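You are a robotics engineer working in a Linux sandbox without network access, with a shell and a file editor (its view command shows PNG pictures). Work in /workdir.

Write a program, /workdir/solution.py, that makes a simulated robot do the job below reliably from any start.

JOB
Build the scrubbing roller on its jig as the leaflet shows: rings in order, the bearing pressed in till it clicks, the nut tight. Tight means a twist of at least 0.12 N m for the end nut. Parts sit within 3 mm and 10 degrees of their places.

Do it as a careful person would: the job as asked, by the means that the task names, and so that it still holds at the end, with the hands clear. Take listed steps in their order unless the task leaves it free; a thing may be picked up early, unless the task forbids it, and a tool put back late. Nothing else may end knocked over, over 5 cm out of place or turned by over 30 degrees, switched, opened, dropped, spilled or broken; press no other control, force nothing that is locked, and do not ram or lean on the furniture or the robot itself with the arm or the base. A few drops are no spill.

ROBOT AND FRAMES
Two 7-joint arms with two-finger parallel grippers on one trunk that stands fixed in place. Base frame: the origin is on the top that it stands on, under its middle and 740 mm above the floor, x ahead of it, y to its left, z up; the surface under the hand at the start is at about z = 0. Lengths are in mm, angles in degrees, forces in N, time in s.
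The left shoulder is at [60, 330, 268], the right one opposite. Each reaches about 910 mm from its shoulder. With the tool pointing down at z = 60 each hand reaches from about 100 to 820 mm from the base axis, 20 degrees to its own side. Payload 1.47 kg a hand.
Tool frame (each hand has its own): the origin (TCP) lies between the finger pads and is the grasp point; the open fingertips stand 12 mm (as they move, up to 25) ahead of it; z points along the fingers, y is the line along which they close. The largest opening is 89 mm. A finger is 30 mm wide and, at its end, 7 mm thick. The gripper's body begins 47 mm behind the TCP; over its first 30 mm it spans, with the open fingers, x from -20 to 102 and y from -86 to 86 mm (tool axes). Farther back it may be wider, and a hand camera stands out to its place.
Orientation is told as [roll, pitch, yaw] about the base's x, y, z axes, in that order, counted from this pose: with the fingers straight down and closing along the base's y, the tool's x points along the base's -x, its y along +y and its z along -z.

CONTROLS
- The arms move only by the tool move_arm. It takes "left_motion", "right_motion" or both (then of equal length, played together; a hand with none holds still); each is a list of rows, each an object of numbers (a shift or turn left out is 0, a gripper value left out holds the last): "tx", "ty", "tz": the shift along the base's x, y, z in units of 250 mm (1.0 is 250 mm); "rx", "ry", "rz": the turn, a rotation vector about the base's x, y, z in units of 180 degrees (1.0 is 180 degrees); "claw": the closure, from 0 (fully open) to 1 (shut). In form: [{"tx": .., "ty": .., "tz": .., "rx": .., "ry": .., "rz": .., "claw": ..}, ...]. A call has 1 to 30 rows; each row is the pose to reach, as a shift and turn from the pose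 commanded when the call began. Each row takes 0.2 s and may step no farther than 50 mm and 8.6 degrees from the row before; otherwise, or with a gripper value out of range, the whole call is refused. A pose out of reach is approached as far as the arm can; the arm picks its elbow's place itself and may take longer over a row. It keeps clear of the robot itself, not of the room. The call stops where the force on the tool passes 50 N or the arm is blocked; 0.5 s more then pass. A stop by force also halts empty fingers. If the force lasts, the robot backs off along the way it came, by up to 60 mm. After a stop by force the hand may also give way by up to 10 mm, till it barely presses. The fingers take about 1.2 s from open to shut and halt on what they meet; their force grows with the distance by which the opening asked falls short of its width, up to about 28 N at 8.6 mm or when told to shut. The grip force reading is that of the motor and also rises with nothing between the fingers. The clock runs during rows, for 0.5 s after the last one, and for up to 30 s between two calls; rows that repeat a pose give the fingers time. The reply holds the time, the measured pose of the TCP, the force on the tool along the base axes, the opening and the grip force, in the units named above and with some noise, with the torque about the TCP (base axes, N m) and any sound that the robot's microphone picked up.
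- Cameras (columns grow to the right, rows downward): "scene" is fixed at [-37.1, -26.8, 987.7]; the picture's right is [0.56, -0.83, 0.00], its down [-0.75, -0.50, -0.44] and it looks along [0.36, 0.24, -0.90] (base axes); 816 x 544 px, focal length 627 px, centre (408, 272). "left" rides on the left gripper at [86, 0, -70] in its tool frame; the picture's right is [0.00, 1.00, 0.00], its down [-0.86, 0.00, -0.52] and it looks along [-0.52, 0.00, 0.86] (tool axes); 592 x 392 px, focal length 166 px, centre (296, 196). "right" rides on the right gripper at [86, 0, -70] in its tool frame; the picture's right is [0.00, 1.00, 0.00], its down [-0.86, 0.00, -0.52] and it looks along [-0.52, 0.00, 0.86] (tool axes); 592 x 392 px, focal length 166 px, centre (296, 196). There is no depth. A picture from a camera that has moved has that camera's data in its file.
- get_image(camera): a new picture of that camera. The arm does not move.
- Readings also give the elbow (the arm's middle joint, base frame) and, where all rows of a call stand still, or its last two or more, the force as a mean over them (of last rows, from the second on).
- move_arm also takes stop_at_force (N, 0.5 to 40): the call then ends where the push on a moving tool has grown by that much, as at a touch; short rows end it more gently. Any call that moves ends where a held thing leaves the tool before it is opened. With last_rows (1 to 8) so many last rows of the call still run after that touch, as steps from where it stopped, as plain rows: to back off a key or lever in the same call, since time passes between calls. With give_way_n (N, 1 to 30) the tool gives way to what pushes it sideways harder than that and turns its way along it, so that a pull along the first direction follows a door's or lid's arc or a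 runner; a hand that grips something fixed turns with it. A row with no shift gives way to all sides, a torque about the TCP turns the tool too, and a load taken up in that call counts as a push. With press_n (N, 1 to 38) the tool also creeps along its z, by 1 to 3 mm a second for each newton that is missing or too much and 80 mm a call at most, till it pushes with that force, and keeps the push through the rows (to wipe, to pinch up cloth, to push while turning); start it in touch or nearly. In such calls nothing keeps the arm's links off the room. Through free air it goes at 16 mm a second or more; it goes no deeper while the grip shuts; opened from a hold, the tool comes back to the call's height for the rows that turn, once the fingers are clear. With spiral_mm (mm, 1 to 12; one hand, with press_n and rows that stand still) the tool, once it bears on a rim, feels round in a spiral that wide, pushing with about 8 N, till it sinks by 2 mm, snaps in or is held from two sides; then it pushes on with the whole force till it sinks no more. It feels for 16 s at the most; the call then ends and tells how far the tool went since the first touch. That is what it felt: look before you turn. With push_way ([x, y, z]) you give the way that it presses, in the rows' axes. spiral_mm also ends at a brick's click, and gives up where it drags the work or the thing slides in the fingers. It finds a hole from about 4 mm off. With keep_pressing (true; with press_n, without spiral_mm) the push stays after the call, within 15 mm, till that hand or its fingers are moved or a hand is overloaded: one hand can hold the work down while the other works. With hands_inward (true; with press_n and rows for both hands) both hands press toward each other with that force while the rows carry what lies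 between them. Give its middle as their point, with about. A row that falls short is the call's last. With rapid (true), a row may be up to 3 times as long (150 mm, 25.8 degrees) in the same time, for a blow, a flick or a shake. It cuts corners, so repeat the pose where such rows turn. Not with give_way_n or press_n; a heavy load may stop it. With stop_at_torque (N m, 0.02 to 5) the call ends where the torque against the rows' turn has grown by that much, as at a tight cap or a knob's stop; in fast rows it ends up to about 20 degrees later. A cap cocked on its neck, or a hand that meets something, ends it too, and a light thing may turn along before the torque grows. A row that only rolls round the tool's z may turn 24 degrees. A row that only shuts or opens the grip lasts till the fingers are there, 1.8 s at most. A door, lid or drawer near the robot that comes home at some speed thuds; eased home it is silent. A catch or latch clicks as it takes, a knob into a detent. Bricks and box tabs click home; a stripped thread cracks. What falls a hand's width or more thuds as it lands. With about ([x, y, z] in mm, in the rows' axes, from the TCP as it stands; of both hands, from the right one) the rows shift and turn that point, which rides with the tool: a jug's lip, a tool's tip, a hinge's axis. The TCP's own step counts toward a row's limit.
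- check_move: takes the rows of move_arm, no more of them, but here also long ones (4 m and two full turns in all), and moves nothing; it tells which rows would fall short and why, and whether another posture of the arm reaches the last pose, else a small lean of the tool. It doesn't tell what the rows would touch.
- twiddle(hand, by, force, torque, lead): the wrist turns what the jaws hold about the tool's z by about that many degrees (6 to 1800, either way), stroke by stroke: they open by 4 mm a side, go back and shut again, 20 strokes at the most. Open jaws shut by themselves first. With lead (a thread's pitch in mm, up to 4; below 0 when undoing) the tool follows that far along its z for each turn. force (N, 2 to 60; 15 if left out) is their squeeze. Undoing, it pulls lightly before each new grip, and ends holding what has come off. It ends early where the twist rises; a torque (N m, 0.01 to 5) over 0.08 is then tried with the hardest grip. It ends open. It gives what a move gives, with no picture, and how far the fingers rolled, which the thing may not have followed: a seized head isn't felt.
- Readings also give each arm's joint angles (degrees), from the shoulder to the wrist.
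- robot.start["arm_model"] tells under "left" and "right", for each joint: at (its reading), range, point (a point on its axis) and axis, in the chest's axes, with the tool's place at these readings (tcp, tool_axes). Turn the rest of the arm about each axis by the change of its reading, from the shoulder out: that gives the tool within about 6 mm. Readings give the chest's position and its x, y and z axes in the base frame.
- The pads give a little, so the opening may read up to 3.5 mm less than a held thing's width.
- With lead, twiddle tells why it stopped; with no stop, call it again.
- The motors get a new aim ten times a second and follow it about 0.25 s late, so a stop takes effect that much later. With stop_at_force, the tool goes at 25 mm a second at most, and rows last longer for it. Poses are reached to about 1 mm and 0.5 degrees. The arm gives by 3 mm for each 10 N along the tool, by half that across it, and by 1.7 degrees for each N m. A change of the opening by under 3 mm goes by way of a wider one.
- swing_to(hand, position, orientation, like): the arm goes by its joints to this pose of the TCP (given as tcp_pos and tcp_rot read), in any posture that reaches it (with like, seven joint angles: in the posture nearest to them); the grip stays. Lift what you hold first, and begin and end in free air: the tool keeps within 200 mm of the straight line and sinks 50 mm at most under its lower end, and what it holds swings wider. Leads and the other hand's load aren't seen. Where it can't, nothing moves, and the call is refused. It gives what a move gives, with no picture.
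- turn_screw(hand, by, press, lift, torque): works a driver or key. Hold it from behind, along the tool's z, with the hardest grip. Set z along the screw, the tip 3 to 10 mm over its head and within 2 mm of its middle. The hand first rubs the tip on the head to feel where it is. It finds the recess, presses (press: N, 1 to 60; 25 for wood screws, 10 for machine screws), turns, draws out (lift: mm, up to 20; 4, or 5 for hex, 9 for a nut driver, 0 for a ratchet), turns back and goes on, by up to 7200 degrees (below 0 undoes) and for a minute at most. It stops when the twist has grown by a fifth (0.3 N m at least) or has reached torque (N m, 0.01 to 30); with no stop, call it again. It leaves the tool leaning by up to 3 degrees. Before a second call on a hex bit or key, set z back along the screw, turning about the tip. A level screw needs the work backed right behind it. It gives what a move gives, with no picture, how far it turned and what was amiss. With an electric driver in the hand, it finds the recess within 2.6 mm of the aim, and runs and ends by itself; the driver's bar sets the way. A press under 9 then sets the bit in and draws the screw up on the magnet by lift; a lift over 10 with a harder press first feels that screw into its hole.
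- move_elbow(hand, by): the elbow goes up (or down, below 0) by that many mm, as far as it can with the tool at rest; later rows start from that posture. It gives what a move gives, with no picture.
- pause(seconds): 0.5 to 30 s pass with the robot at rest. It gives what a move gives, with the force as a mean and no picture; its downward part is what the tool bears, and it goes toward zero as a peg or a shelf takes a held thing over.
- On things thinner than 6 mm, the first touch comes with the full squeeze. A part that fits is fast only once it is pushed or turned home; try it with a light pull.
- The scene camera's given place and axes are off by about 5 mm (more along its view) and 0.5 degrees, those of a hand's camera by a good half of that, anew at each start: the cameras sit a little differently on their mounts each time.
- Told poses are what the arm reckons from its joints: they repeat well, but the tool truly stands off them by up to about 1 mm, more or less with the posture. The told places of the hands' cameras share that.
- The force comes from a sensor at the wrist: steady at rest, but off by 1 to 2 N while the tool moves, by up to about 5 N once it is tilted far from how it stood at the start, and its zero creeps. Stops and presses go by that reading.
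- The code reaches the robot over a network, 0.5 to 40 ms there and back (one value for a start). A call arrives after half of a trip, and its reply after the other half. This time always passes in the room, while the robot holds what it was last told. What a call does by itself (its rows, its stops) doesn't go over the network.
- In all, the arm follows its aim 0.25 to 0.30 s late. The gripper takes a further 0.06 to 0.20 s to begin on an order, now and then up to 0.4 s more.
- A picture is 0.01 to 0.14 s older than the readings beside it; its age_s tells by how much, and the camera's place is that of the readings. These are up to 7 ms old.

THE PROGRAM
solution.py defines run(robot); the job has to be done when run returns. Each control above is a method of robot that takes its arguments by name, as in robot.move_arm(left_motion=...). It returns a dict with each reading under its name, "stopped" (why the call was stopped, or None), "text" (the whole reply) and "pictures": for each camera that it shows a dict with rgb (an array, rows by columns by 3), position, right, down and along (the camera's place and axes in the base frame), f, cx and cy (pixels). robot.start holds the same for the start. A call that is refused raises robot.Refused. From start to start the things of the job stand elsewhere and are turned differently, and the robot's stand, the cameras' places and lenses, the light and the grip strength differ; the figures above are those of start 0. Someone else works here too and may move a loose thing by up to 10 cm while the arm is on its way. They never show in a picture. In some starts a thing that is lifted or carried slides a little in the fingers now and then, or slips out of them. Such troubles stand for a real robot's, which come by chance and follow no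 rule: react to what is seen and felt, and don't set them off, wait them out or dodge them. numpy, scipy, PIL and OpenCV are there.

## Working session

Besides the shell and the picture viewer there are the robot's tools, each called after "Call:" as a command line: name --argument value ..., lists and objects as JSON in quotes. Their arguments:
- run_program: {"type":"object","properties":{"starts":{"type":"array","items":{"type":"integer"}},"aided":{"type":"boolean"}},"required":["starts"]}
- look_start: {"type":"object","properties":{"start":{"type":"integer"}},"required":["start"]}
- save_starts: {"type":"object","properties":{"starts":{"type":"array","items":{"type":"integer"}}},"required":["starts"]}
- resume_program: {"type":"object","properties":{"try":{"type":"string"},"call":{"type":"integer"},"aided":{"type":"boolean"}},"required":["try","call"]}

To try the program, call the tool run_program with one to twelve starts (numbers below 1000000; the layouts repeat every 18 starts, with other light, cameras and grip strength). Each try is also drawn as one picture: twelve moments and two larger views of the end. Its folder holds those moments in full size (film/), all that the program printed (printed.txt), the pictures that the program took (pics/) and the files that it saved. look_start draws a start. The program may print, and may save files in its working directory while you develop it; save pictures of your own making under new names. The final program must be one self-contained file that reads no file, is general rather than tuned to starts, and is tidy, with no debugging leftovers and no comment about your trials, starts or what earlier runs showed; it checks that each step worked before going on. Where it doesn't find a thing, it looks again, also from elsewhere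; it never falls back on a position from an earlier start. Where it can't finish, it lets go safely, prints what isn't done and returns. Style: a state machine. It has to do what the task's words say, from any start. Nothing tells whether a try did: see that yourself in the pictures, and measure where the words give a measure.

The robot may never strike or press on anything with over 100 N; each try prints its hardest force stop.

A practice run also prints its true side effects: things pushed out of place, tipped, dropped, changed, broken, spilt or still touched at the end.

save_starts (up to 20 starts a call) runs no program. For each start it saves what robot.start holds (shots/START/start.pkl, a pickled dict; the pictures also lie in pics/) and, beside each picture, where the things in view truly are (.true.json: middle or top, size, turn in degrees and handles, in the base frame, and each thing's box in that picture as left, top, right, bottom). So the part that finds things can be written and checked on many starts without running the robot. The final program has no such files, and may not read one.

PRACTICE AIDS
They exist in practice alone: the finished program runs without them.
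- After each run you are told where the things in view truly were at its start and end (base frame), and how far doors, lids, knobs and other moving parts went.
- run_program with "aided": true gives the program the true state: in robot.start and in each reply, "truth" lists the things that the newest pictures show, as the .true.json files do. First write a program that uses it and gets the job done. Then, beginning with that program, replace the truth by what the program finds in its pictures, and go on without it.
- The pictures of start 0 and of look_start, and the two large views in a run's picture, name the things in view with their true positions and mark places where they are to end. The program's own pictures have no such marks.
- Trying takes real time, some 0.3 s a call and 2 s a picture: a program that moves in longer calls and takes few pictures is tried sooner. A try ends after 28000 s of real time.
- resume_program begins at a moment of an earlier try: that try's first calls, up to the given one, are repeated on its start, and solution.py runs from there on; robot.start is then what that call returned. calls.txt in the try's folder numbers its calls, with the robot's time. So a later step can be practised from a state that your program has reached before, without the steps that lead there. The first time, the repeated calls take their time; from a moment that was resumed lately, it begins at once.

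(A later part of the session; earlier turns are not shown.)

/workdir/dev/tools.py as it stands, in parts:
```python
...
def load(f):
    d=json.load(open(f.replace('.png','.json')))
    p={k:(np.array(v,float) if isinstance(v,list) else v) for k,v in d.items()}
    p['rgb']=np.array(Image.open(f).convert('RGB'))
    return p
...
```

```bash
cd /workdir; cat src/c_eye.py
```

```text
# ---------------------------------------------------------------- seeing

class View:
    """A picture and the pose of its camera, mended by the camera's known error."""

    def __init__(self, picture, error, on_hand):
        self.rgb = np.asarray(picture["rgb"], np.float32)
        self.on_hand = on_hand
        self.focal = picture["f"]
        self.centre = np.array([picture["cx"], picture["cy"]]) - 0.5
        self.told_position = np.array(picture["position"], float)
        self.told_axes = np.array([picture["right"], picture["down"], picture["along"]], float).T
        self.mend(error)

    def mend(self, error):
        """The error is a shift and a turn (rotation vector) in the camera's own axes."""
        self.position = self.told_position + self.told_axes @ error[:3]
        self.axes = self.told_axes @ Rotation.from_rotvec(error[3:], degrees=True).as_matrix()

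    def pixels(self, points):
        local = (points - self.position) @ self.axes
        return self.centre + self.focal * local[..., :2] / np.maximum(local[..., 2:], 1.0)

    def on_level(self, pixels, z):
        """Where the rays of the pixels meet a level plane."""
        rays = np.column_stack([(pixels - self.centre) / self.focal, np.ones(len(pixels))]) @ self.axes.T
        return self.position[:2] + rays[:, :2] * (z - self.position[2]) / rays[:, 2:]

    def azimuth(self, xy):
        return math.degrees(math.atan2(xy[1] - self.position[1], xy[0] - self.position[0]))

    def sample(self, image, points):
        """An image's values at a two-dimensional array of points; 0 outside the picture."""
        return cv2.remap(image, self.pixels(points).astype(np.float32), None, cv2.INTER_LINEAR)

    def covers(self, points):
        return self.sample(np.ones(self.rgb.shape[:2], np.float32), points)

    def smooth(self):
        return cv2.GaussianBlur(self.rgb, (0, 0), 0.7)

    def colours(self):
        """Masks by colour, judged against the green mat so that light and cast drop out."""
        logs = np.log(self.smooth + 3)
        tint = np.dstack([logs[..., 0] - logs[..., 1], logs[..., 2] - logs[..., 1], logs[..., 1]])
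        table = self.sample(tint, level_grid((80, 520), (-700, 700), 8, 0)).reshape(-1, 3)
        green = table[(table[:, 0] < -0.05) & (table[:, 1] < 0.03)]
        red, blue, light = np.moveaxis(tint - (np.median(green, axis=0) if len(green) else 0), 2, 0)
        mat = (np.hypot(red, blue) < 0.08) & (light > -0.75) & (light < 0.4)
        grey = ~mat & (np.abs(red - 0.12) < 0.25) & (np.abs(blue - 0.15) < 0.25)
        masks = {"mat": mat, "grey": grey,
                 "white": grey & (light > 0.25),
                 "dark": (grey & (light < 0.05)) | (light < -1.2),
                 "blue": (red < -0.1) & (blue > 0.3),
                 "yellow": (red < 0.6) & (blue < -0.35),
                 "red": (red > 0.55) & (blue > -0.45)}
        return {name: mask.astype(np.float32) for name, mask in masks.items()}


def level_grid(xs, ys, step, z):
    x, y = np.meshgrid(np.arange(*xs, step), np.arange(*ys, step), indexing="ij")
    return np.dstack([x, y, np.full(x.shape, z)]).astype(float)


def ring_mean(image, inner, outer, step):
    """At each cell, the image's mean over a ring round it."""
    span = np.arange(-math.ceil(outer / step), math.ceil(outer / step) + 1) * step
    radius = np.hypot(span[:, None], span)
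    kernel = ((radius >= inner) & (radius <= outer)).astype(np.float32)
    return cv2.filter2D(image, -1, kernel / kernel.sum(), borderType=cv2.BORDER_CONSTANT)


# ---- edges: each is an array of rows (x, y, z, normal x, normal y) about a thing's foot

def circle(radius, z, count=48):
    normals = heading(np.arange(count) * 360 / count)
    return np.column_stack([radius * normals, np.full(count, z), normals])


def polygon(sides, inradius, z, angle, spread):
    """Points along the sides of a regular polygon whose first side faces this angle."""
    return np.array([[*(inradius * heading(a) + t * heading(a + 90)), z, *heading(a)]
                     for a in angle + np.arange(sides) * 360 / sides for t in spread])


def shaft_lines(view, spot, radius, low, high):
    """The two sides of a length of the upright core, as the camera sees them."""
    across = heading(view.azimuth(spot.xy) + 90)
    return np.array([[*(side * radius * across), z, *across]
                     for side in (-1, 1) for z in np.linspace(low, high, 14)])


def shaft_corners(view, spot, angle):
    """The corners of the hexagonal shaft that the camera can see."""
    across = heading(view.azimuth(spot.xy) + 90)
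    return np.array([[*(8.0 * heading(corner)), z, *across] for corner in angle + np.arange(0, 360, 60)
                     if abs(wrap(corner - view.azimuth(spot.xy))) > 60 for z in np.linspace(90, 160, 15)])


def hex_bore(kind, angle):
    along = np.linspace(-3.2, 3.2, 6)
    return np.vstack([polygon(6, 7.2, kind.height - 1, angle + 30, along),
                      polygon(6, 8.4, kind.height, angle + 30, 1.2 * along)])


def outline(view, spot):
    """The edges of a part that do not depend on how it is turned."""
    edges = [circle(radius, z) for radius, z in CIRCLES[spot.kind]]
    if spot.kind is CORE:
        edges.append(shaft_lines(view, spot, 7.6, 45, 160))
    if spot.kind in RINGS:
        edges.append(circle(7.5, spot.kind.height - 1))
    return np.vstack(edges)


def edge_match(view, edges, places):
    """For each place, how clearly the picture shows these edges there (0 to 1)."""
    reach = 0.7 * math.dist(view.position, places[0] + edges[:, :3].mean(axis=0)) / view.focal
    points = places[:, None] + edges[:, :3]
    contrasts = []
    for way in (edges[:, 3:], edges[:, :2:-1] * [-1, 1]):
        step = reach * np.column_stack([way, np.zeros(len(way))])
        ahead, behind = view.sample(view.smooth, points + step), view.sample(view.smooth, points - step)
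        contrasts.append(np.linalg.norm(ahead - behind, axis=2) / np.sqrt((ahead + behind).sum(axis=2) + 30))
    across = np.maximum(contrasts[0] - contrasts[1], 0)
    return (across / (across + 1.0)).mean(axis=1)


def best_place(view, edges, place, reach):
    """The place within reach, on the same level, at which the edges match best; and the match."""
    for step, span in ((1.0, reach), (0.2, 1.0)):
        places = place + level_grid((-span, span + step / 2), (-span, span + step / 2), step, 0).reshape(-1, 3)
        matches = edge_match(view, edges, places)
        place = places[matches.argmax()]
    return place, matches.max()


def best_angle(view, edges_at, place, angles):
    matches = [edge_match(view, edges_at(angle), place[None])[0] for angle in angles]
    return float(angles[np.argmax(matches)])


# ---- the jig

def plate_edges(angle, count=17):
    return polygon(4, PLATE_HALF, PLATE_TOP, angle, np.linspace(-41, 41, count))


def find_jig(view):
    """The grey square plate with mat all round it. The angle is that of a flat of its peg."""
    step = 3.0
    grid = level_grid((120, 560), (-620, 620), step, PLATE_TOP)
    plate, mat = (view.sample(view.colours[name], grid) for name in ("grey", "mat"))
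    score = ring_mean(plate, 14, 42, step) ** 2 * ring_mean(mat, 64, 80, step)
    found = []
    for _ in range(3):
        place = grid[np.unravel_index(score.argmax(), score.shape)] * [1, 1, 0]
        score[np.linalg.norm(grid[..., :2] - place[:2], axis=2) < 60] = 0
        near = place + level_grid((-8, 9), (-8, 9), 2, 0).reshape(-1, 3)
        angle = max(range(-45, 45, 3), key=lambda a: edge_match(view, plate_edges(a), near).max())
        found.append((*best_place(view, plate_edges(angle), place, 10), angle))
    place, match, angle = max(found, key=lambda item: item[1])
    if match < 0.35:
        return None
    return Spot(None, *place, max(angle, angle + 90, key=lambda a: lug_share([view], Spot(None, *place, a))))


def lugs(jig):
    """The middles of the four lugs that hold the jig down; the peg's corners point to their sides."""
    return [jig.xy + x * heading(jig.angle) + y * heading(jig.angle + 90) for x in (-27.5, 27.5) for y in (-54.5, 54.5)]


def lug_share(views, jig):
    """How much of the lugs shows where this turn of the jig would have them."""
    points = np.array([[[*(lug + side * heading(jig.angle)), 4.0] for lug in lugs(jig) for side in (-6, -5, 5, 6)]])
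    return np.mean([view.sample(view.colours["grey"], points) for view in views])


def plate_edge_pixels(view, jig, reach):
    """Where the picture has the plate's upper edges, and which side each point belongs to."""
    edges = plate_edges(jig.angle, 28)
    outward = np.column_stack([edges[:, 3:], np.zeros(len(edges))])
    offsets = np.arange(-reach - 1, reach + 1.01, 0.1)
    points = (edges[:, :3] + [jig.x, jig.y, 0])[:, None] + offsets[:, None] * outward[:, None]
    profile = view.sample(view.smooth, points).mean(axis=2)
    fall = -ndimage.gaussian_filter1d(profile, 5, axis=1, order=1)[:, 10:-10]
    best = fall.argmax(axis=1)
    good = (best > 0) & (best < fall.shape[1] - 1) & (fall.max(axis=1) > 0.4)
    return view.pixels(points[np.arange(len(edges)), best + 10])[good], np.repeat(np.arange(4), 28)[good]


def fit_camera(views, jig):
    """A hand camera's error and the jig's place, from views of the plate from several sides."""
    def misfit(values):
        error, xy, angle, glare = values[:6], values[6:8], values[8], values[9]
        parts = [error / [10, 10, 10, 1.5, 1.5, 1.5], [glare]]
        for view, (pixels, sides) in zip(views, seen):
            view.mend(error)
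            size = math.dist(view.position, (*xy, PLATE_TOP)) / view.focal
            out = ((view.on_level(pixels, PLATE_TOP) - xy) * heading(angle + 90 * sides)).sum(axis=1)
            parts.append((out - PLATE_HALF) / size - glare)
        return np.concatenate(parts)

    seen = []
    for view in views:
        place, _ = best_place(view, plate_edges(jig.angle), np.array([jig.x, jig.y, 0.0]), 14)
        seen.append(plate_edge_pixels(view, jig._replace(x=place[0], y=place[1]), 3.0))
    values = np.array([0, 0, 0, 0, 0, 0, jig.x, jig.y, jig.angle, 0], float)
    for loss, scale in (("soft_l1", 0.5), ("cauchy", 0.25), ("cauchy", 0.2)):
        values = optimize.least_squares(misfit, values, loss=loss, f_scale=scale).x
        spread = np.median(np.abs(misfit(values)))
        jig = Spot(None, values[6], values[7], 0.0, values[8])
        seen = [plate_edge_pixels(view, jig, 2.0) for view in views]
    if spread > 0.4 or sum(len(sides) for _, sides in seen) < 150:
        raise Setback("the views of the jig do not agree")
    return values[:6], max(jig, jig._replace(angle=jig.angle + 90), key=lambda spot: lug_share(views, spot))


class Walls:
    """What stands behind the jig (leaflet, cartons), as one block from where the mat ends."""
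    STEP, HEIGHT = 4.0, 150.0

    def __init__(self, view, jig):
        grid = level_grid((jig.x + 70, 900), (-1000, 1000), self.STEP, 0)
        self.corner = grid[0, 0, :2]
        unseen_nearby = (view.covers(grid) < 1) & (grid[..., 0] < jig.x + 200)
        taken = ((view.sample(view.colours["mat"], grid) < 0.5) & ~unseen_nearby).astype(np.uint8)
        taken = cv2.morphologyEx(taken, cv2.MORPH_OPEN, cv2.getStructuringElement(cv2.MORPH_ELLIPSE, (21, 21)))
        self.map = self.STEP * (ndimage.distance_transform_edt(1 - taken) - ndimage.distance_transform_edt(taken))

    def distance(self, points):
        cells = (points[:, :2] - self.corner) / self.STEP
        level = ndimage.map_coordinates(self.map, cells.T, order=1, mode="nearest")
        return np.maximum(level + self.STEP * np.maximum(-cells[:, 0], 0), points[:, 2] - self.HEIGHT)


# ---- the parts

def behind_stack(view, grid, jig, top):
    """The cells of a level grid that the parts on the jig hide from the camera."""
    hidden = np.zeros(grid.shape[:2], bool)
    for z in np.linspace(PLATE_TOP, SHAFT_TIP + 8, 14) if top > PLATE_TOP else ():
        scale = (view.position[2] - grid[0, 0, 2]) / (view.position[2] - z)
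        middle = view.position[:2] + scale * (jig.xy - view.position[:2])
        hidden |= np.linalg.norm(grid[..., :2] - middle, axis=2) < scale * (34 if z < top + 15 else 14)
    return hidden


def part_scores(view, jig, top):
    """A level grid, and for each kind how well colour and size at each cell fit it, with mat all round."""
    step = 2.5
    span = (-40, 640), (jig.y - KIT_RADIUS, jig.y + KIT_RADIUS)
    grid = level_grid(*span, step, 11)
    masks = {name: view.sample(mask, grid) for name, mask in view.colours.items()}
    hidden = behind_stack(view, grid, jig, top)
    for name, mask in masks.items():
        mask[hidden] = name == "mat"
    from_jig = np.linalg.norm(grid[..., :2] - jig.xy, axis=2)
    masks["clear"] = np.maximum(masks["mat"], from_jig < 68)

    def share(name, inner, outer, low=0.0, high=1.0):
        return np.clip((ring_mean(masks[name], inner, outer, step) - low) / (high - low), 0, 1)

    shaft = np.mean([view.sample(view.colours["grey"], level_grid(*span, step, z))
                     for z in range(60, 170, 25)], axis=0)
    shaft = cv2.dilate(shaft, np.ones((3, 3)))
    free = share("clear", 36, 46, 0.1, 0.7)
    scores = {
        BLUE: share("blue", 9, 26) * free,
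        YELLOW: share("yellow", 9, 26) * free,
        WHITE: share("white", 17, 26) * share("dark", 0, 11, 0, 0.7) * free,
        NUT: share("red", 6, 12, 0, 0.8) * share("clear", 20, 30, 0.1, 0.6),
        BEARING: share("grey", 5, 12) * share("mat", 17, 26, 0.3, 0.85),
        DISC: share("dark", 7, 20) * share("clear", 26, 33, 0.2, 0.85) * (1 - 0.25 * shaft),
        CORE: share("dark", 10, 26) * share("clear", 33, 43, 0.3, 0.75) * (0.3 + 0.7 * shaft) * (top <= PLATE_TOP),
    }
    if view.on_hand:  # the dark fingers stand in the picture's lower half
        for kind in (DISC, CORE):
            scores[kind] *= view.pixels(grid)[..., 1] < view.centre[1]
    along, across = (np.abs((grid[..., :2] - jig.xy) @ heading(jig.angle + turn)) for turn in (0, 90))
    scores[BEARING] *= (along > PLATE_HALF + 8) | (across > PLATE_HALF + 23)  # or it is a corner or a lug
    scores[WHITE] *= np.maximum(along, across) > PLATE_HALF + 5
    in_range = ((np.linalg.norm(grid[..., :2] - view.position[:2], axis=2) < 1.25 * view.position[2])
                & (ring_mean(view.covers(grid), 0, 34, step) > 0.97)
                & (from_jig > 40) & (from_jig < KIT_RADIUS) & (np.linalg.norm(grid[..., :2], axis=2) > 70))
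    return grid, {kind: score * in_range for kind, score in scores.items()}


def find_parts(view, jig, top):
    """The loose parts that a picture shows: patches of the right colour and size that have the right edges."""
    grid, scores = part_scores(view, jig, top)
    found = []
    for kind, score in scores.items():
        least_score, least_match = LEAST_LIKENESS[kind]
        while score.max() > least_score:
            spot = Spot(kind, *grid[np.unravel_index(score.argmax(), score.shape)][:2])
            _, match = best_place(view, outline(view, spot), np.array(spot[1:4]), 7)
            if match > least_match:
                found.append((score.max() + match, spot))
            score[np.linalg.norm(grid[..., :2] - spot.xy, axis=2) < kind.radius + 12] = 0
    spots = []
    for _, spot in sorted(found, key=lambda item: -item[0]):
        if all(math.dist(spot.xy, other.xy) > max(spot.kind.radius, other.kind.radius) + 8 for other in spots):
            spots.append(spot)
    return spots


def shows_bare_mat(view, spot):
    points = np.array(spot[1:4]) + circle(0.6 * spot.kind.radius, min(spot.kind.height, GEAR_HEIGHT))[:, :3]
    return view.sample(view.colours["mat"], points[None]).mean() > 0.9


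def measure_part(view, spot, reach):
    """The exact place and angle of a part near a spot, from a close picture; None if it is not there."""
    place, match = best_place(view, outline(view, spot), np.array(spot[1:4], float), reach)
    if match < (0.21 if spot.kind is CORE else 0.32):
        return None
    spot = Spot(spot.kind, *place)
    angles = np.arange(0, 60, 1.0)
    if spot.kind in RINGS:
        return spot._replace(angle=best_angle(view, lambda a: hex_bore(spot.kind, a), place, angles))
    if spot.kind is CORE:
        place, _ = best_place(view, shaft_lines(view, spot, 7.6, 90, 160), place, 0)
        return spot._replace(angle=best_angle(view, lambda a: shaft_corners(view, spot, a), place, angles))
    return spot


def find_on_rim(view, spot, reach):
    """The parts near a spot that stand on their rims, seen from above; the angle is that of the axis."""
    kind = spot.kind
    grid = level_grid((spot.x - reach, spot.x + reach), (spot.y - reach, spot.y + reach), 1.0, kind.radius)
    labels, _ = ndimage.label(view.sample(view.colours[kind.colour], grid) > 0.5)
    found = []
    for label in np.flatnonzero(np.bincount(labels.ravel()) > kind.radius * kind.height):
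        cells = grid[labels == label][:, :2]
        spreads, ways = np.linalg.eigh(np.cov(cells.T))
        thickness, length = np.sqrt(12 * spreads)
        if 1.4 * kind.radius < length < 2.5 * kind.radius and thickness < 0.75 * length:
            found.append(Spot(kind, *cells.mean(axis=0), angle=math.degrees(math.atan2(ways[1, 0], ways[0, 0]))))
    return found


# ---- what is on the jig

def tip_edges(view, spot):
    """The edges of the core's upper end: the thread and the journal under it."""
    return np.vstack([circle(3.6, CORE.height), shaft_lines(view, spot, 4.0, 180, 187),
                      shaft_lines(view, spot, 5.0, 168, 178)])


def find_tip(view, peg):
    """Where the tip of the core on the jig is, on its level; the peg's place if it does not show."""
    place, match = best_place(view, tip_edges(view, peg), np.array([*peg.xy, PLATE_TOP]), 2)
    return place[:2] if match > 0.3 else peg.xy


def brush_match(view, kind, places):
    """For each place, how well the ragged far outline of a brush ring there shows in its colour."""
    far = heading(view.azimuth(places[0]) + np.r_[-75:-14:4, 15:76:4])

    def cover(radii):
        points = np.array([[*(radius * way), kind.height] for radius in radii for way in far])
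        return view.sample(view.colours[kind.colour], places[:, None] + points).mean(axis=1)

    return cover(np.arange(19.0, 26.0)) - cover(np.arange(27.0, 34.0))


def jig_matches(view, kind, peg, seat):
    """Heights on the jig's axis, and how well such a part shows with its foot at each."""
    edges = outline(view, Spot(kind, *peg.xy))
    lowest = seat - (24 if kind in RINGS else 3)  # far enough down to tell a ring from the one before
    heights = np.arange(lowest, SHAFT_TIP + 4, 0.5)
    across = np.append(heading(view.azimuth(peg.xy) + 90), 0)
    axis = np.array([[*peg.xy, z] for z in heights])
    matches = np.max([edge_match(view, edges, axis + shift * across) for shift in np.arange(-2, 2.1, 0.5)], axis=0)
    if kind in (BLUE, YELLOW):
        matches = 0.7 * matches + 0.5 * brush_match(view, kind, axis)
    return heights, matches


def height_on_jig(view, kind, peg, seat, least_match):
    """The height of the foot of such a part on the jig's axis, at its seat or above; None if there is none."""
    heights, matches = jig_matches(view, kind, peg, seat)
    foot = heights[matches.argmax()]
    return foot if matches.max() > least_match and foot > seat - 9 else None
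```

```bash
cd /workdir; sed -n 280,312p runs/022_start49/dev.txt | cut -c1-260; grep -c "leant" runs/02[0-2]*/dev.txt | grep -v ":0"
```

```text
    402 r [154.5, -16.5, 257.8] [-0.1, -0.1, -107.0] F [0.3, 0.2, -0.3] gap 56.9  
    405 r [351.0, -199.5, 257.5] [-0.1, 0.2, -135.6] F [0.1, 0.1, 0.1] gap 56.9  
[5] line_up   
    pic#55 right [([-1.1, -0.3, 14.5], 0, -13)]
[5] fit_ring  [0.6, -0.3, 0.0, 168.6, 351.0, -199.0] 
    407 r [351.3, -199.2, 231.2] [-0.1, 0.0, -134.0] F [0.0, -0.2, -0.2] gap 56.9 {'stop_at_force': 4.0} 
    412 r [350.8, -199.5, 159.0] [-0.1, 0.0, -134.0] F [0.4, 0.1, -0.2] gap 56.9 {'stop_at_force': 4.0} 
    413 r [350.7, -199.5, 158.9] [-0.1, 0.0, -134.0] F [0.2, 0.0, 0.1] gap 78.5  
[5] check   (real 353s)
    pic#56 right 
The blue brush ring is in place.
    415 r [350.9, -200.1, 258.4] [0.0, 0.2, -134.0] F [0.0, 0.0, 0.1] gap 78.5  
[6] find yellow brush ring  
[6] choose   
[6] approach  [235.0, 113.5, 0.0, 0.0] 
    416 r [351.0, -200.0, 258.1] [-0.1, 0.0, -134.0] F [0.2, -0.1, -0.1] gap 78.5  
    418 r [235.1, 114.0, 258.1] [0.1, 0.0, -111.4] F [0.4, 0.1, 0.3] gap 78.5  
    pic#57 right 
[6] close_in   
    420 r [242.7, 111.0, 258.0] [0.1, 0.0, -111.4] F [0.3, -0.1, 0.1] gap 78.5 {'stop_at_force': 4.0} 
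    428 r [242.5, 110.7, 63.2] [0.0, 0.0, -111.4] F [0.2, -0.3, -0.1] gap 78.5 {'stop_at_force': 5} 
    pic#58 right 
    430 r [242.9, 108.7, 22.8] [0.1, -0.1, -111.4] F [0.3, -0.1, 0.3] gap 78.5 {'stop_at_force': 5} ['the right forearm leant on something, up to 5 N']
    pic#59 right 
[6] take  [242.5, 108.4, 0.0, 55.0] 
    432 r [242.8, 108.7, 22.9] [0.1, -0.1, -111.5] F [0.1, -0.1, 0.1] gap 56.9  
[6] carry   
    435 r [243.1, 109.4, 258.3] [0.0, -0.1, -111.4] F [0.1, -0.2, -0.3] gap 56.9  
    440 r [350.5, -198.8, 257.6] [-0.2, 0.0, -133.1] F [0.2, 0.0, -0.1] gap 56.4  
[6] line_up   
    pic#60 right [([-1.2, 0.5, 14.6], 0, -19)]
[6] fit_ring  [-0.4, 0.1, 0.0, 164.1, 351.0, -199.0] 
    441 r [350.9, -199.0, 231.1] [-0.1, 0.1, -129.6] F [0.3, -0.2, -0.2] gap 56.4 {'stop_at_force': 4.0} 
runs/021_start27/dev.txt:3
runs/021_start31/dev.txt:2
runs/022_start49/dev.txt:1
```

```bash
cd /workdir; for r in runs/021_start27 runs/021_start31; do grep -n "leant" $r/dev.txt | cut -c1-260; done; grep -l leant runs/*/dev.txt; ls runs/022_start49 runs/022_start49/film; head -30 runs/022_start49/calls.txt; grep -n " 43[0-2]" runs/022_start49/calls.txt | head
```

```text
168:    281 r [477.9, -231.2, 26.9] [-0.1, 50.0, -31.2] F [0.0, -1.6, -0.4] gap 78.8 {'stop_at_force': 4.0} ['the right wrist leant on something, up to 10 N']
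173:    295 r [478.6, -231.7, 42.3] [0.0, -31.6, -31.5] F [0.7, 0.3, 0.5] gap 56.2 {'stop_at_force': 4.0} ['the right wrist leant on something, up to 5 N', 'stopped in row 10 (right hand): the force on the tool changed by as much as was asked; the commanded po
351:    521 l [521.6, -266.2, 58.2] [-3.0, -31.8, -5.5] F [-0.2, 0.6, 0.0] gap 78.8 {'stop_at_force': 5} ['the left wrist leant on something, up to 50 N', 'hardest press of base, trunk or arm so far: 50 N', 'stopped in row 9 (left hand): the arm was blocked (h
337:    488 r [508.9, -433.9, 118.7] [-1.0, 49.3, 15.9] F [-0.4, 0.5, -0.2] gap 79.2 {'stop_at_force': 4.0} ['the right wrist leant on something, up to 17 N', 'stopped in row 9 (right hand): the force on the tool passed its limit at 50 N (the readings are from
639:    866 r [430.3, 24.3, 111.8] [-0.3, 51.7, -137.2] F [-0.8, 0.6, -0.1] gap 48.3 {'stop_at_force': 4.0} ['the right forearm leant on something, up to 55 N', 'hardest press of base, trunk or arm so far: 31 N', 'stopped in row 14 (right hand): the arm was bl
runs/021_start27/dev.txt
runs/021_start31/dev.txt
runs/022_start49/dev.txt
runs/022_start49:
calls.txt
dev.txt
film
film.png
log.json
pics
printed.txt
solution.py

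runs/022_start49/film:
00_0s.png
01_25s.png
02_68s.png
03_96s.png
04_144s.png
05_188s.png
06_260s.png
07_328s.png
08_456s.png
09_569s.png
10_786s.png
11_863s.png
1 6.2 s move_arm
2 7.6 s move_arm
3 11.2 s move_arm
4 11.2 s get_image
5 13.3 s move_arm
6 16.6 s move_arm
7 16.6 s get_image
8 25.3 s move_arm
9 25.4 s get_image
10 27.0 s move_arm
11 30.8 s move_arm
12 30.8 s get_image
13 39.0 s move_arm
14 39.0 s get_image
15 40.6 s move_arm
16 44.2 s move_arm
17 44.2 s get_image
18 52.3 s move_arm
19 52.4 s get_image
20 54.0 s move_arm
21 60.2 s move_arm
22 61.4 s move_arm
23 67.6 s move_arm
24 69.0 s move_arm
25 69.0 s get_image
26 77.2 s move_arm
27 77.2 s get_image
28 78.8 s move_arm
29 82.4 s move_arm
30 82.5 s get_image
224:224 430.4 s move_arm
225:225 430.5 s get_image
226:226 432.5 s move_arm
```

View /workdir/runs/022_start49/film/08_456s.png

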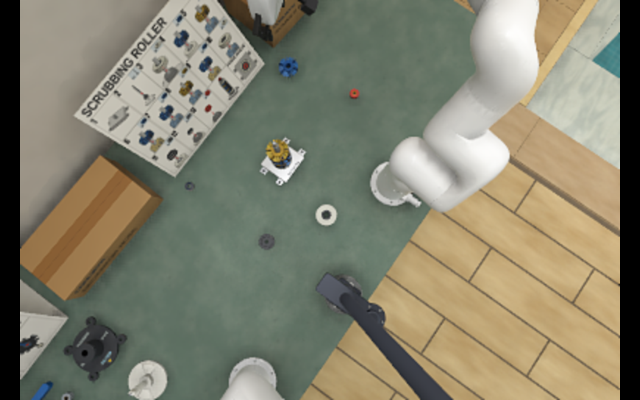

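```bash
cd /workdir; ls runs/022_start49/pics | sed -n 110,125p; python - <<'P'
import json
L=json.load(open('runs/022_start49/log.json'))
e=L[59]
print({k:v for k,v in e.items() if k!='truth'})
for t in e['truth']: print(t['name'],t['centre'],t.get('size'))
P
python - <<'P'
import pickle,glob
f=sorted(glob.glob('/workdir/shots/*/start.pkl'))
print(f)
P
```

```text
234_right.png
239_right.json
239_right.png
241_right.json
241_right.png
243_right.json
243_right.png
248_right.json
248_right.png
252_right.json
252_right.png
257_right.json
257_right.png
261_right.json
261_right.png
263_right.json
{'cam': 'right', 'state': 'close_in', 'step': 6, 'tcp': [242.9, 108.7, 22.8], 'rot': [0.1, -0.1, -111.4], 'gap': 78.5, 'load': None, 't': 430.4, 'jig': [350.0168697824886, -198.99001294398195, 0.0, -0.25571406639967426], 'target': [242.7, 109.40998705601808, 0.0, 56.0]}
roller core [343.0, -197.0, 110.0] [54.0, 54.0, 188.0]
climbing ring [349.0, -200.0, 44.0] [58.0, 57.0, 16.0]
blue brush ring [343.0, -197.0, 115.0] [57.0, 56.0, 18.0]
yellow brush ring [242.0, 108.0, 9.0] [57.0, 56.0, 18.0]
blue brush ring [344.0, -198.0, 97.0] [57.0, 56.0, 18.0]
blue brush ring [502.0, -435.0, 9.0] [57.0, 56.0, 18.0]
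yellow brush ring [346.0, -198.0, 79.0] [57.0, 56.0, 18.0]
blue brush ring [347.0, -199.0, 61.0] [57.0, 56.0, 18.0]
climbing ring [160.0, -147.0, 8.0] [58.0, 57.0, 16.0]
end disc [251.0, 9.0, 8.0] [45.0, 43.0, 16.0]
roller bearing [522.0, 12.0, 4.0] [26.0, 26.0, 8.0]
end nut [299.0, -481.0, 8.0] [28.0, 26.0, 15.0]
thrust collar [235.0, 588.0, 4.0] [43.0, 41.0, 8.0]
valve rotor [290.0, 490.0, 50.0] [103.0, 101.0, 101.0]
carton of backwash hose [655.0, 250.0, 40.0] [340.0, 180.0, 80.0]
valve lid [459.0, 505.0, 28.0] [144.0, 128.0, 56.0]
['/workdir/shots/0/start.pkl', '/workdir/shots/1/start.pkl', '/workdir/shots/10/start.pkl', '/workdir/shots/11/start.pkl', '/workdir/shots/118/start.pkl', '/workdir/shots/119/start.pkl', '/workdir/shots/12/start.pkl', '/workdir/shots/120/start.pkl', '/workdir/shots/121/start.pkl', '/workdir/shots/122/start.pkl', '/workdir/shots/123/start.pkl', '/workdir/shots/124/start.pkl', '/workdir/shots/125/start.pkl', '/workdir/shots/126/start.pkl', '/workdir/shots/127/start.pkl', '/workdir/shots/128/start.pkl', '/workdir/shots/129/start.pkl', '/workdir/shots/13/start.pkl', '/workdir/shots/130/start.pkl', '/workdir/shots/131/start.pkl', '/workdir/shots/132/start.pkl', '/workdir/shots/133/start.pkl', '/workdir/shots/134/start.pkl', '/workdir/shots/135/start.pkl', '/workdir/shots/14/start.pkl', '/workdir/shots/15/start.pkl', '/workdir/shots/16/start.pkl', '/workdir/shots/17/start.pkl', '/workdir/shots/2/start.pkl', '/workdir/shots/3/start.pkl', '/workdir/shots/4/start.pkl', '/workdir/shots/5/start.pkl', '/workdir/shots/6/start.pkl', '/workdir/shots/7/start.pkl', '/workdir/shots/8/start.pkl', '/workdir/shots/9/start.pkl']
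```

View /workdir/runs/022_start49/film.png

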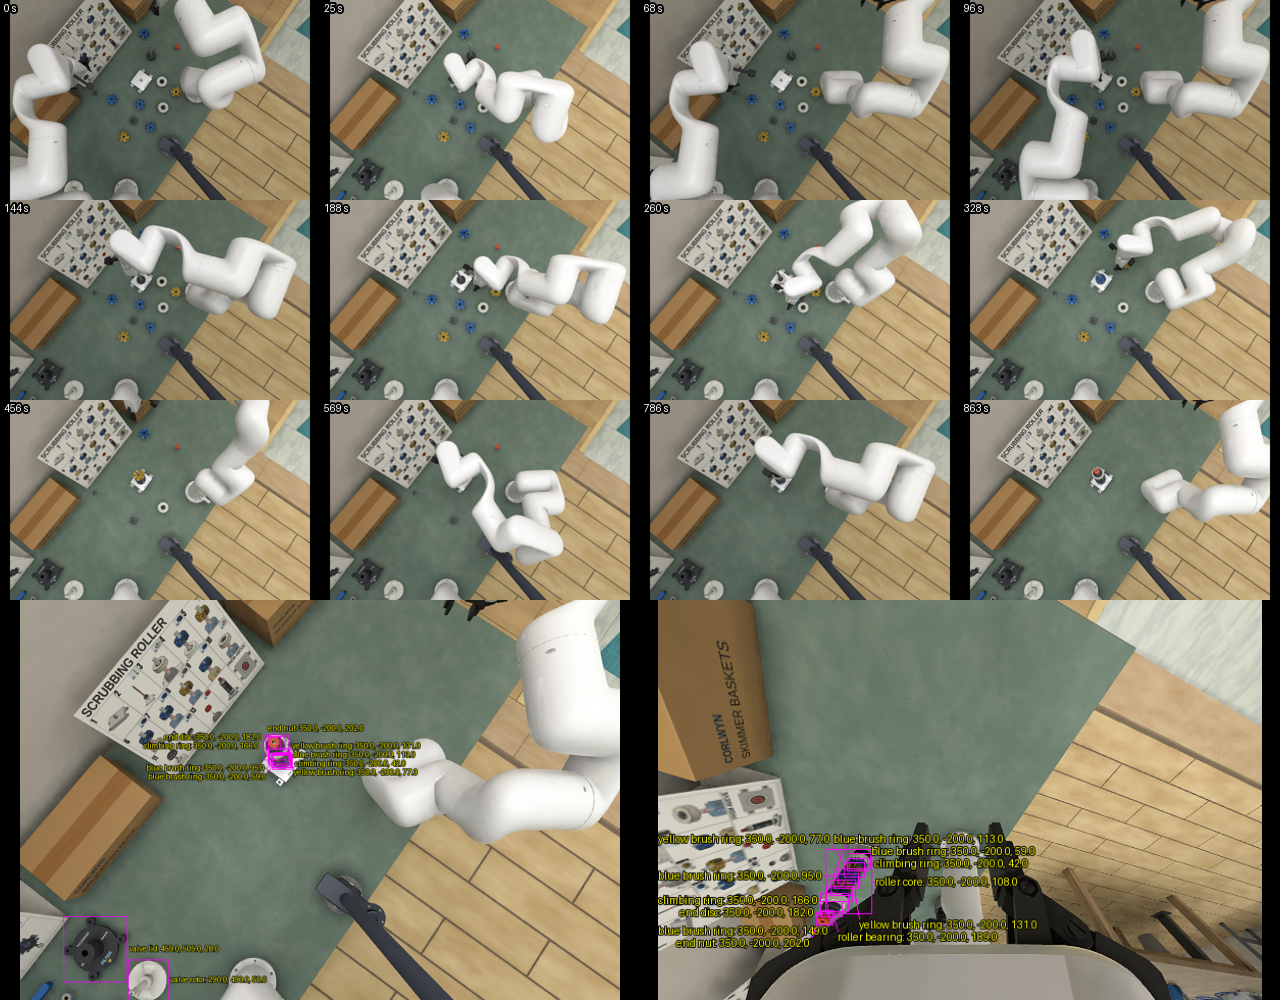

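```bash
cd /workdir; cat runs/022_start49/pics/239_right.json; echo; python - <<'P'
import pickle,numpy as np
s=pickle.load(open('/workdir/shots/13/start.pkl','rb'))
for k,v in s.items():
    if k not in('pictures','text','arm_model'): print(k,v)
for k,v in s['arm_model']['right'].items(): print(k,v)
P
grep -n "check:" runs/022_start49/dev.txt | cut -c1-330 | head -20
```

```text
{"position": [181.7, 66.9, 327.6], "right": [0.9561, -0.293, -0.0015], "down": [-0.2497, -0.8178, 0.5184], "along": [-0.153, -0.4953, -0.8551], "f": 166.2, "cx": 296.0, "cy": 196.0, "age_s": 0.042}
stopped None
time_s 0.0
left_tcp_pos [390.2, -34.7, 304.8]
left_tcp_rot [0.0, 0.0, 0.1]
left_ft_force [0.0, 0.0, 0.0]
left_wrist_torque [0.0, 0.0, 0.0]
left_finger_gap 88.9
left_grasp_force 0.0
left_joint angles [43.2, 2.4, 4.7, 101.5, -0.2, 76.1, -132.0]
left_elbow [103.9, 282.9, 558.9]
right_tcp_pos [365.2, -392.1, 322.1]
right_tcp_rot [0.0, 0.0, -0.1]
right_ft_force [0.0, 0.0, 0.0]
right_wrist_torque [0.0, 0.0, 0.0]
right_finger_gap 88.9
right_grasp_force 0.0
right_joint angles [-49.3, -38.1, 27.0, 130.6, 16.4, 84.6, 151.0]
right_elbow [-16.0, -205.0, 527.0]
chest position [-0.1, 0.0, 268.0]
chest axes [[1.0, 0.0, 0.0], [0.0, 1.0, 0.0], [0.0, 0.0, 1.0]]
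at [-49.35, -38.14, 27.03, 130.63, 16.38, 84.59, 151.0]
range [[-175.0, 175.0], [-116.0, 118.0], [-175.0, 175.0], [-3.0, 181.0], [-175.0, 175.0], [-95.0, 178.0], [-175.0, 175.0]]
point [[60.0, -330.0, 0.0], [60.0, -330.0, 0.0], [-57.9, -192.7, 230.5], [-15.8, -205.1, 259.4], [298.9, -355.1, 301.0], [298.9, -355.1, 301.0], [365.3, -392.0, 204.0]]
axis [[0.0, 0.0, 1.0], [0.7587, 0.6515, 0.0], [-0.4023, 0.4685, 0.7865], [0.443, 0.8515, -0.2806], [0.87, -0.4838, -0.0946], [0.486, 0.874, 0.0002], [-0.0003, 0.0004, -1.0]]
slides [False, False, False, False, False, False, False]
tcp [365.3, -392.0, 54.2]
tool_axes [[-1.0, 0.0013, 0.0003], [0.0013, 1.0, 0.0004], [-0.0003, 0.0004, -1.0]]
352:    check: right hand would fall short: row 6 (row 6: joint 1, 2 at its end (1 is at the shoulder); short by 29.0 mm and 0.0 degrees; another posture of the arm reaches the last pose)
353:    check: right hand would fall short: row 6 (row 6: joint 1, 2 at its end (1 is at the shoulder); short by 29.0 mm and 0.0 degrees; another posture of the arm reaches the last pose)
354:    check: right hand would fall short: row 6 (row 6: joint 1, 2 at its end (1 is at the shoulder); short by 31.0 mm and 0.0 degrees; another posture of the arm reaches the last pose)
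355:    check: right hand would fall short: row 6 (row 6: joint 1, 2 at its end (1 is at the shoulder); short by 29.0 mm and 0.0 degrees; another posture of the arm reaches the last pose)
356:    check: right hand would fall short: row 6 (row 6: joint 1, 2 at its end (1 is at the shoulder); short by 31.0 mm and 0.0 degrees; another posture of the arm reaches the last pose)
357:    check: right hand would fall short: row 6 (row 6: joint 1, 2 at its end (1 is at the shoulder); short by 29.0 mm and 0.0 degrees; another posture of the arm reaches the last pose)
358:    check: right hand would fall short: row 6 (row 6: joint 1, 2 at its end (1 is at the shoulder); short by 31.0 mm and 0.0 degrees; another posture of the arm reaches the last pose)
359:    check: right hand would fall short: row 6 (row 6: joint 1, 2 at its end (1 is at the shoulder); short by 29.0 mm and 0.0 degrees; another posture of the arm reaches the last pose)
360:    check: right hand would fall short: row 7 (row 7: joint 1, 2 at its end (1 is at the shoulder); short by 31.0 mm and 0.0 degrees; another posture of the arm reaches the last pose)
361:    check: right hand would fall short: row 6 (row 6: joint 1, 2 at its end (1 is at the shoulder); short by 29.0 mm and 0.0 degrees; another posture of the arm reaches the last pose)
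362:    check: right hand would fall short: row 8 (row 8: joint 1, 2 at its end (1 is at the shoulder); short by 31.0 mm and 0.0 degrees; another posture of the arm reaches the last pose)
363:    check: right hand would fall short: row 6 (row 6: joint 1, 2 at its end (1 is at the shoulder); short by 29.0 mm and 0.0 degrees; another posture of the arm reaches the last pose)
364:    check: right hand would fall short: row 8 (row 8: joint 1, 2 at its end (1 is at the shoulder); short by 31.0 mm and 0.0 degrees; another posture of the arm reaches the last pose)
365:    check: right hand would fall short: row 7 (row 7: joint 1, 2 at its end (1 is at the shoulder); short by 29.0 mm and 0.0 degrees; another posture of the arm reaches the last pose)
366:    check: right hand would fall short: row 9 (row 9: joint 1, 2 at its end (1 is at the shoulder); short by 31.0 mm and 0.0 degrees; another posture of the arm reaches the last pose)
367:    check: right hand would fall short: row 7 (row 7: joint 1, 2 at its end (1 is at the shoulder); short by 29.0 mm and 0.0 degrees; another posture of the arm reaches the last pose)
368:    check: right hand would fall short: row 9 (row 9: joint 1, 2, 7 at its end (1 is at the shoulder); short by 31.0 mm and 0.0 degrees; another posture of the arm reaches the last pose)
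369:    check: right hand would fall short: row 8 (row 8: joint 1, 2 at its end (1 is at the shoulder); short by 29.0 mm and 0.0 degrees; another posture of the arm reaches the last pose)
370:    check: right hand would fall short: row 7, 8, 9, 10 (row 7: joint 1, 7 at its end (1 is at the shoulder); short by 5.0 mm and 5.0 degrees; another posture of the arm reaches the last pose)
371:    check: right hand would fall short: row 8 (row 8: joint 1, 2 at its end (1 is at the shoulder); short by 29.0 mm and 0.0 degrees; another posture of the arm reaches the last pose)
```

```bash
cd /workdir; sed -n 205,232p runs/022_start49/calls.txt; cat > solution.py <<'P'
import numpy as np
def show(r,tag):
    print(tag,r['time_s'],r['right_tcp_pos'],r['right_tcp_rot'],r['right_joint angles'],r['right_elbow'],[l for l in r['text'].split('\n') if not l.startswith(('left','right','chest','time_s'))])
def run(robot):
    show(robot.start,'start')
    for k in range(3):
        try:
            r=robot.move_elbow(hand='right',by=400); show(r,'elbow')
        except Exception as e: print(e)
    p=r['right_tcp_pos']; az=np.degrees(np.arctan2(p[1]+330,p[0]-60))
    try:
        r=robot.swing_to(hand='right',position=p,orientation=r['right_tcp_rot'],like=[az,0,0,100,0,80,0]); show(r,'swing')
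    except Exception as e: print(e)
P
```

```text
205 394.4 s get_image
206 396.7 s move_arm
207 396.7 s get_image
208 398.8 s move_arm
209 401.5 s move_arm
210 404.7 s move_arm
211 404.8 s get_image
212 406.6 s move_arm
213 412.0 s move_arm
214 413.4 s move_arm
215 413.4 s get_image
216 414.7 s move_arm
217 415.1 s check_move
218 415.8 s move_arm
219 418.5 s move_arm
220 418.6 s get_image
221 419.7 s move_arm
222 428.1 s move_arm
223 428.2 s get_image
224 430.4 s move_arm
225 430.5 s get_image
226 432.5 s move_arm
227 435.3 s move_arm
228 439.5 s move_arm
229 439.5 s get_image
230 441.4 s move_arm
231 446.8 s move_arm
232 448.2 s move_arm
```

Call:
resume_program --try "022_start49" --call 227

```text
start 49: the program ran to its end; ended at 441 s after 4 calls; force stops 0; side effects: roller yellow is still touched; picture: runs/023_start49/film.png
truly, at the start (base frame, mm): roller core middle [390.0, -350.0, 94.0], turned -41.0 degrees; climbing ring middle [251.0, -262.0, 8.0], turned 68.0 degrees; blue brush ring middle [154.0, -17.0, 9.0], turned -60.0 degrees; yellow brush ring middle [242.0, 108.0, 9.0], turned 53.0 degrees; blue brush ring middle [420.0, -17.0, 9.0], turned 35.0 degrees; blue brush ring middle [502.0, -435.0, 9.0], turned 17.0 degrees; yellow brush ring middle [153.0, -261.0, 9.0], turned -60.0 degrees; blue brush ring middle [276.0, -87.0, 9.0], turned 135.0 degrees; climbing ring middle [160.0, -147.0, 8.0], turned 18.0 degrees; end disc middle [251.0, 9.0, 8.0], turned -159.0 degrees; roller bearing middle [522.0, 12.0, 4.0], turned -77.0 degrees; end nut middle [299.0, -481.0, 8.0], turned 20.0 degrees; roller leaflet middle [665.0, -196.0, 133.0], turned -91.0 degrees; carton of skimmer baskets middle [655.0, -600.0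, 70.0], turned -94.0 degrees; carton of backwash hose middle [655.0, 250.0, 40.0], turned -92.0 degrees
truly, at the end (base frame, mm): roller core middle [350.0, -200.0, 108.0], turned -30.0 degrees; climbing ring middle [350.0, -200.0, 42.0], turned -150.0 degrees; blue brush ring middle [350.0, -200.0, 113.0], turned -88.0 degrees; yellow brush ring middle [243.0, 108.0, 244.0], turned 52.0 degrees; blue brush ring middle [350.0, -200.0, 95.0], turned 32.0 degrees; blue brush ring middle [502.0, -435.0, 9.0], turned 17.0 degrees; yellow brush ring middle [350.0, -200.0, 77.0], turned -34.0 degrees; blue brush ring middle [350.0, -200.0, 59.0], turned 150.0 degrees; end disc middle [251.0, 9.0, 8.0], turned -159.0 degrees; roller bearing middle [522.0, 12.0, 4.0], turned -77.0 degrees; valve rotor middle [290.0, 490.0, 50.0], turned -60.0 degrees; valve lid middle [459.0, 505.0, 28.0], turned -90.0 degrees
start 435.3 [243.1, 109.3, 258.1] [0.0, -0.1, -111.4] [175.5, -61.8, -71.9, 106.7, -57.6, 97.3, 40.3] [314.1, -300.1, 420.9] []
elbow 436.9 [242.8, 109.5, 257.9] [0.0, 0.0, -111.4] [160.7, -9.5, -89.1, 111.6, -10.2, 68.8, 6.7] [121.9, -296.0, 557.0] []
elbow 437.8 [242.7, 109.5, 257.9] [0.0, 0.0, -111.4] [160.7, -9.6, -89.1, 111.6, -10.4, 68.9, 6.8] [122.9, -296.0, 556.9] []
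elbow 438.7 [242.7, 109.5, 257.9] [0.1, 0.0, -111.4] [160.7, -9.6, -89.0, 111.6, -10.4, 68.9, 6.8] [122.9, -296.0, 556.9] []
swing 441.3 [242.6, 109.3, 258.0] [0.1, 0.0, -111.4] [113.7, 0.2, -46.2, 111.8, 0.0, 68.1, -1.2] [80.2, -280.9, 561.0] []
```

```bash
cd /workdir; for s in 40 48; do echo == $s; awk '/^\[11\] find/{p=1} p' runs/022_start$s/dev.txt | grep -v "check:" | cut -c1-200 | head -60; done
```

```text
== 40
[11] find end nut  
[11] choose   
[11] approach  [405.0, 113.8, 0.0, 0.0] 
    530 l [350.4, 49.0, 257.9] [0.1, -0.1, 164.4] F [0.0, -0.4, -0.4] gap 48.3  
    532 l [405.1, 114.3, 258.0] [-0.1, -0.1, -136.8] F [-0.2, -0.3, -0.2] gap 48.3  
    pic#70 left 
[11] close_in   
    534 l [397.7, 116.3, 257.8] [-0.1, 0.0, -137.0] F [0.1, -0.5, -0.2] gap 48.3 {'stop_at_force': 4.0} 
    541 l [398.4, 116.7, 92.0] [0.0, -0.2, -137.0] F [0.0, -0.4, 0.2] gap 48.3 {'stop_at_force': 5} ['stopped in row 19 (left hand): the force on the tool changed by as much as was asked; the commande
Setback: the hand met something on its way to the end nut.
[11] recover   
    542 l [397.1, 116.4, 92.3] [-0.1, -0.1, -137.0] F [0.1, -0.2, 0.2] gap 48.3  
    543 l [397.3, 116.3, 258.6] [0.1, 0.0, -136.9] F [0.1, 0.1, -0.1] gap 48.3  
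    pic#71 left 
[11] find end nut  
[11] choose   
[11] approach  [397.5, 113.8, 0.0, 0.0] 
    544 l [397.2, 116.1, 258.3] [-0.1, -0.1, -137.0] F [0.0, -0.3, -0.4] gap 48.3  
    550 l [397.4, 113.3, 257.7] [-0.3, 0.1, 26.9] F [0.1, -0.5, -0.1] gap 48.3  
    pic#72 left 
[11] close_in   
    557 l [397.3, 115.9, 101.7] [-0.2, 0.3, 27.1] F [0.1, -0.4, -0.4] gap 48.3 {'stop_at_force': 5} ['stopped in row 18 (left hand): the force on the tool changed by as much as was asked; the commande
Setback: the hand met something on its way to the end nut.
[11] recover   
    558 l [397.4, 115.8, 102.1] [-0.2, 0.2, 27.1] F [0.0, -0.3, -0.2] gap 48.3  
    560 l [396.9, 115.8, 258.7] [-0.3, 0.1, 27.2] F [-0.3, -0.3, -0.1] gap 48.3  
    pic#73 left 
[11] find end nut  
[11] choose   
[11] approach  [395.0, 116.3, 0.0, 0.0] 
    566 l [172.5, 640.1, 329.8] [0.6, -0.1, -109.6] F [0.3, -0.5, -0.2] gap 48.3  
    568 r [173.2, -640.3, 329.8] [0.0, 0.1, 109.9] F [-0.1, 0.5, 0.2] gap 48.8  
    574 r [394.8, 116.5, 258.0] [0.2, 0.0, -127.0] F [0.0, 0.6, -0.3] gap 48.8  
    pic#74 right 
[11] close_in   
    582 r [395.4, 116.3, 91.8] [0.0, 0.1, -127.0] F [0.3, 0.3, 1.1] gap 48.8 {'stop_at_force': 5} ['stopped in row 19 (right hand): the force on the tool changed by as much as was asked; the commanded
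Setback: the hand met something on its way to the end nut.
[11] recover   
    582 r [395.4, 116.2, 91.9] [0.0, 0.1, -127.1] F [0.3, 0.4, 0.8] gap 48.8  
    584 r [395.4, 115.9, 257.7] [0.0, 0.3, -127.1] F [0.0, 0.6, 0.0] gap 48.8  
    pic#75 right 
[11] find end nut  
[11] choose   
[11] approach  [397.5, 113.8, 0.0, 0.0] 
    585 r [395.4, 116.3, 257.8] [0.0, 0.2, -127.1] F [-0.1, 0.2, 0.2] gap 48.8  
    590 r [397.4, 114.3, 258.0] [0.0, 0.0, 83.1] F [0.1, 0.2, -0.1] gap 48.8  
    pic#76 right 
[11] close_in   
    591 r [397.4, 118.3, 258.4] [-0.1, 0.0, 83.1] F [0.1, 0.5, -0.1] gap 48.8 {'stop_at_force': 4.0} 
    598 r [397.4, 118.8, 102.5] [0.0, 0.0, 82.6] F [0.0, 0.5, 0.2] gap 48.8 {'stop_at_force': 5} ['stopped in row 18 (right hand): the force on the tool changed by as much as was asked; the commanded 
Setback: the hand met something on its way to the end nut.
[11] recover   
    599 r [397.5, 118.7, 102.5] [-0.1, -0.1, 82.5] F [-0.2, 0.3, 0.1] gap 48.8  
    600 r [397.2, 118.5, 258.0] [-0.1, -0.1, 82.5] F [-0.1, 0.4, -0.2] gap 48.8  
    pic#77 right 
[11] find end nut  
[11] choose   
[11] approach  [397.5, 118.8, 0.0, 0.0] 
    601 r [397.2, 118.6, 258.2] [-0.1, -0.1, 82.5] F [0.2, 0.5, -0.2] gap 48.8  
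    608 r [397.4, 118.9, 258.0] [0.1, 0.1, -55.8] F [-0.1, 0.3, 0.0] gap 48.8  
== 48
[11] find end nut  
[11] choose   
[11] approach  [422.5, 242.8, 0.0, 0.0] 
    654 l [350.7, 200.0, 257.7] [-0.1, 0.0, 174.4] F [0.4, -0.1, -0.4] gap 48.7  
    655 l [422.7, 242.9, 258.0] [0.1, 0.0, -148.2] F [0.5, 0.0, -0.3] gap 48.7  
    pic#79 left 
[11] close_in   
    663 l [422.9, 240.8, 91.8] [0.1, -0.1, -148.4] F [1.1, 0.0, 0.7] gap 48.7 {'stop_at_force': 5} ['stopped in row 19 (left hand): the force on the tool changed by as much as was asked; the commanded
Setback: the hand met something on its way to the end nut.
[11] recover   
    664 l [422.6, 240.7, 91.8] [0.0, -0.1, -148.4] F [0.9, 0.2, 0.9] gap 48.7  
    665 l [422.5, 240.8, 257.9] [-0.1, 0.2, -148.3] F [0.4, 0.1, -0.3] gap 48.7  
    pic#80 left 
[11] find end nut  
[11] choose   
[11] approach  [422.5, 240.3, 0.0, 0.0] 
    666 l [422.5, 241.1, 257.9] [-0.3, 0.1, -148.3] F [0.3, 0.1, -0.4] gap 48.7  
    671 l [421.8, 240.0, 257.6] [-0.4, 0.0, 61.0] F [0.3, -0.1, -0.1] gap 48.7  
    pic#81 left 
[11] close_in   
    679 l [421.9, 240.5, 66.1] [-0.1, 0.0, 61.2] F [0.5, -0.3, -0.3] gap 48.7 {'stop_at_force': 5} 
    pic#82 left 
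    680 l [426.5, 242.9, 66.1] [-0.1, 0.0, 61.1] F [0.4, 0.0, -0.3] gap 48.7 {'stop_at_force': 4.0} 
    682 l [427.0, 241.8, 37.0] [0.1, 0.0, 61.1] F [0.4, -0.3, 0.2] gap 48.7 {'stop_at_force': 5} ['stopped in row 4 (left hand): the force on the tool changed by as much as was asked; the commanded po
Setback: the hand met something on its way to the end nut.
[11] recover   
    683 l [427.0, 242.0, 37.1] [-0.1, 0.0, 61.1] F [0.5, -0.2, -0.2] gap 48.7  
    685 l [426.4, 243.0, 258.3] [-0.3, 0.0, 61.2] F [0.3, -0.3, 0.2] gap 48.7  
    pic#83 left 
[11] find end nut  
[11] choose   
[11] approach  [422.5, 242.8, 0.0, 0.0] 
    686 l [426.2, 242.8, 258.1] [-0.1, 0.0, 61.1] F [0.3, -0.1, -0.3] gap 48.7  
    689 l [422.5, 242.8, 257.8] [0.0, -0.1, 151.3] F [0.5, -0.1, -0.2] gap 48.7  
    pic#84 left 
[11] close_in   
    697 l [422.8, 243.1, 66.1] [0.0, -0.1, 151.1] F [0.5, -0.1, -0.1] gap 48.7 {'stop_at_force': 5} 
    pic#85 left 
    698 l [425.7, 243.7, 66.1] [0.0, -0.2, 151.6] F [0.3, 0.1, -0.4] gap 48.7 {'stop_at_force': 4.0} 
    700 l [425.8, 243.0, 25.8] [0.0, -0.1, 151.6] F [0.3, 0.1, -0.4] gap 48.7 {'stop_at_force': 5} 
    pic#86 left 
[11] take  [424.9, 243.4, 0.0, 0.0] 
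    702 l [425.7, 243.1, 25.8] [-0.1, -0.1, 151.6] F [0.3, -0.2, 0.0] gap 26.3  
[11] carry   
    705 l [425.3, 243.0, 258.2] [0.0, -0.2, 151.6] F [0.4, -0.1, -0.5] gap 26.3  
    708 l [350.1, 200.4, 258.0] [-0.2, 0.3, -84.2] F [0.6, -0.3, -0.4] gap 26.3  
[11] line_up   
    pic#87 left [([1.5, 0.1, 18.0], 0, 1)]
[11] start_nut  [0.4, 0.0, 0.0, 84.2, 350.2, 199.9] 
    710 l [350.5, 199.8, 232.9] [0.2, 0.3, -84.3] F [0.5, 0.0, -0.3] gap 26.3 {'stop_at_force': 4.0} 
    712 l [350.2, 199.0, 227.1] [0.1, 0.3, -84.3] F [0.0, -0.2, 0.3] gap 26.3 {'stop_at_force': 4.0} ['stopped in row 7 (left hand): the force on the tool changed by as much as was asked; the commande
    719 l [350.3, 199.5, 226.4] [0.1, 0.1, 45.6] F [0.7, 1.3, 2.6] gap 26.3 {'press_n': 3, 'stop_at_torque': 0.1} 
[11] tighten   
    782 l [350.2, 200.1, 222.3] [0.6, -0.5, 45.7] F [0.6, -0.1, -0.4] gap 40.3 {'by': 900, 'force': 15, 'lead': 1.25, 'torque': 0.2} ['fingers rolled: 900.0', 'strokes: 7']
    853 l [349.2, 198.9, 219.2] [0.6, -1.2, 48.3] F [0.4, -0.3, -0.5] gap 40.0 {'by': 900, 'force': 15, 'lead': 1.25, 'torque': 0.2} ['fingers rolled: 860.0', 'strokes: 8', 'stopped: the twist at the 
[11] check   (real 957s)
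    pic#88 left 
The end nut is in place.
    854 l [349.2, 198.9, 258.7] [-0.2, -1.3, 48.3] F [0.3, -0.3, -0.3] gap 40.0  
[11] finish   (real 958s)
```

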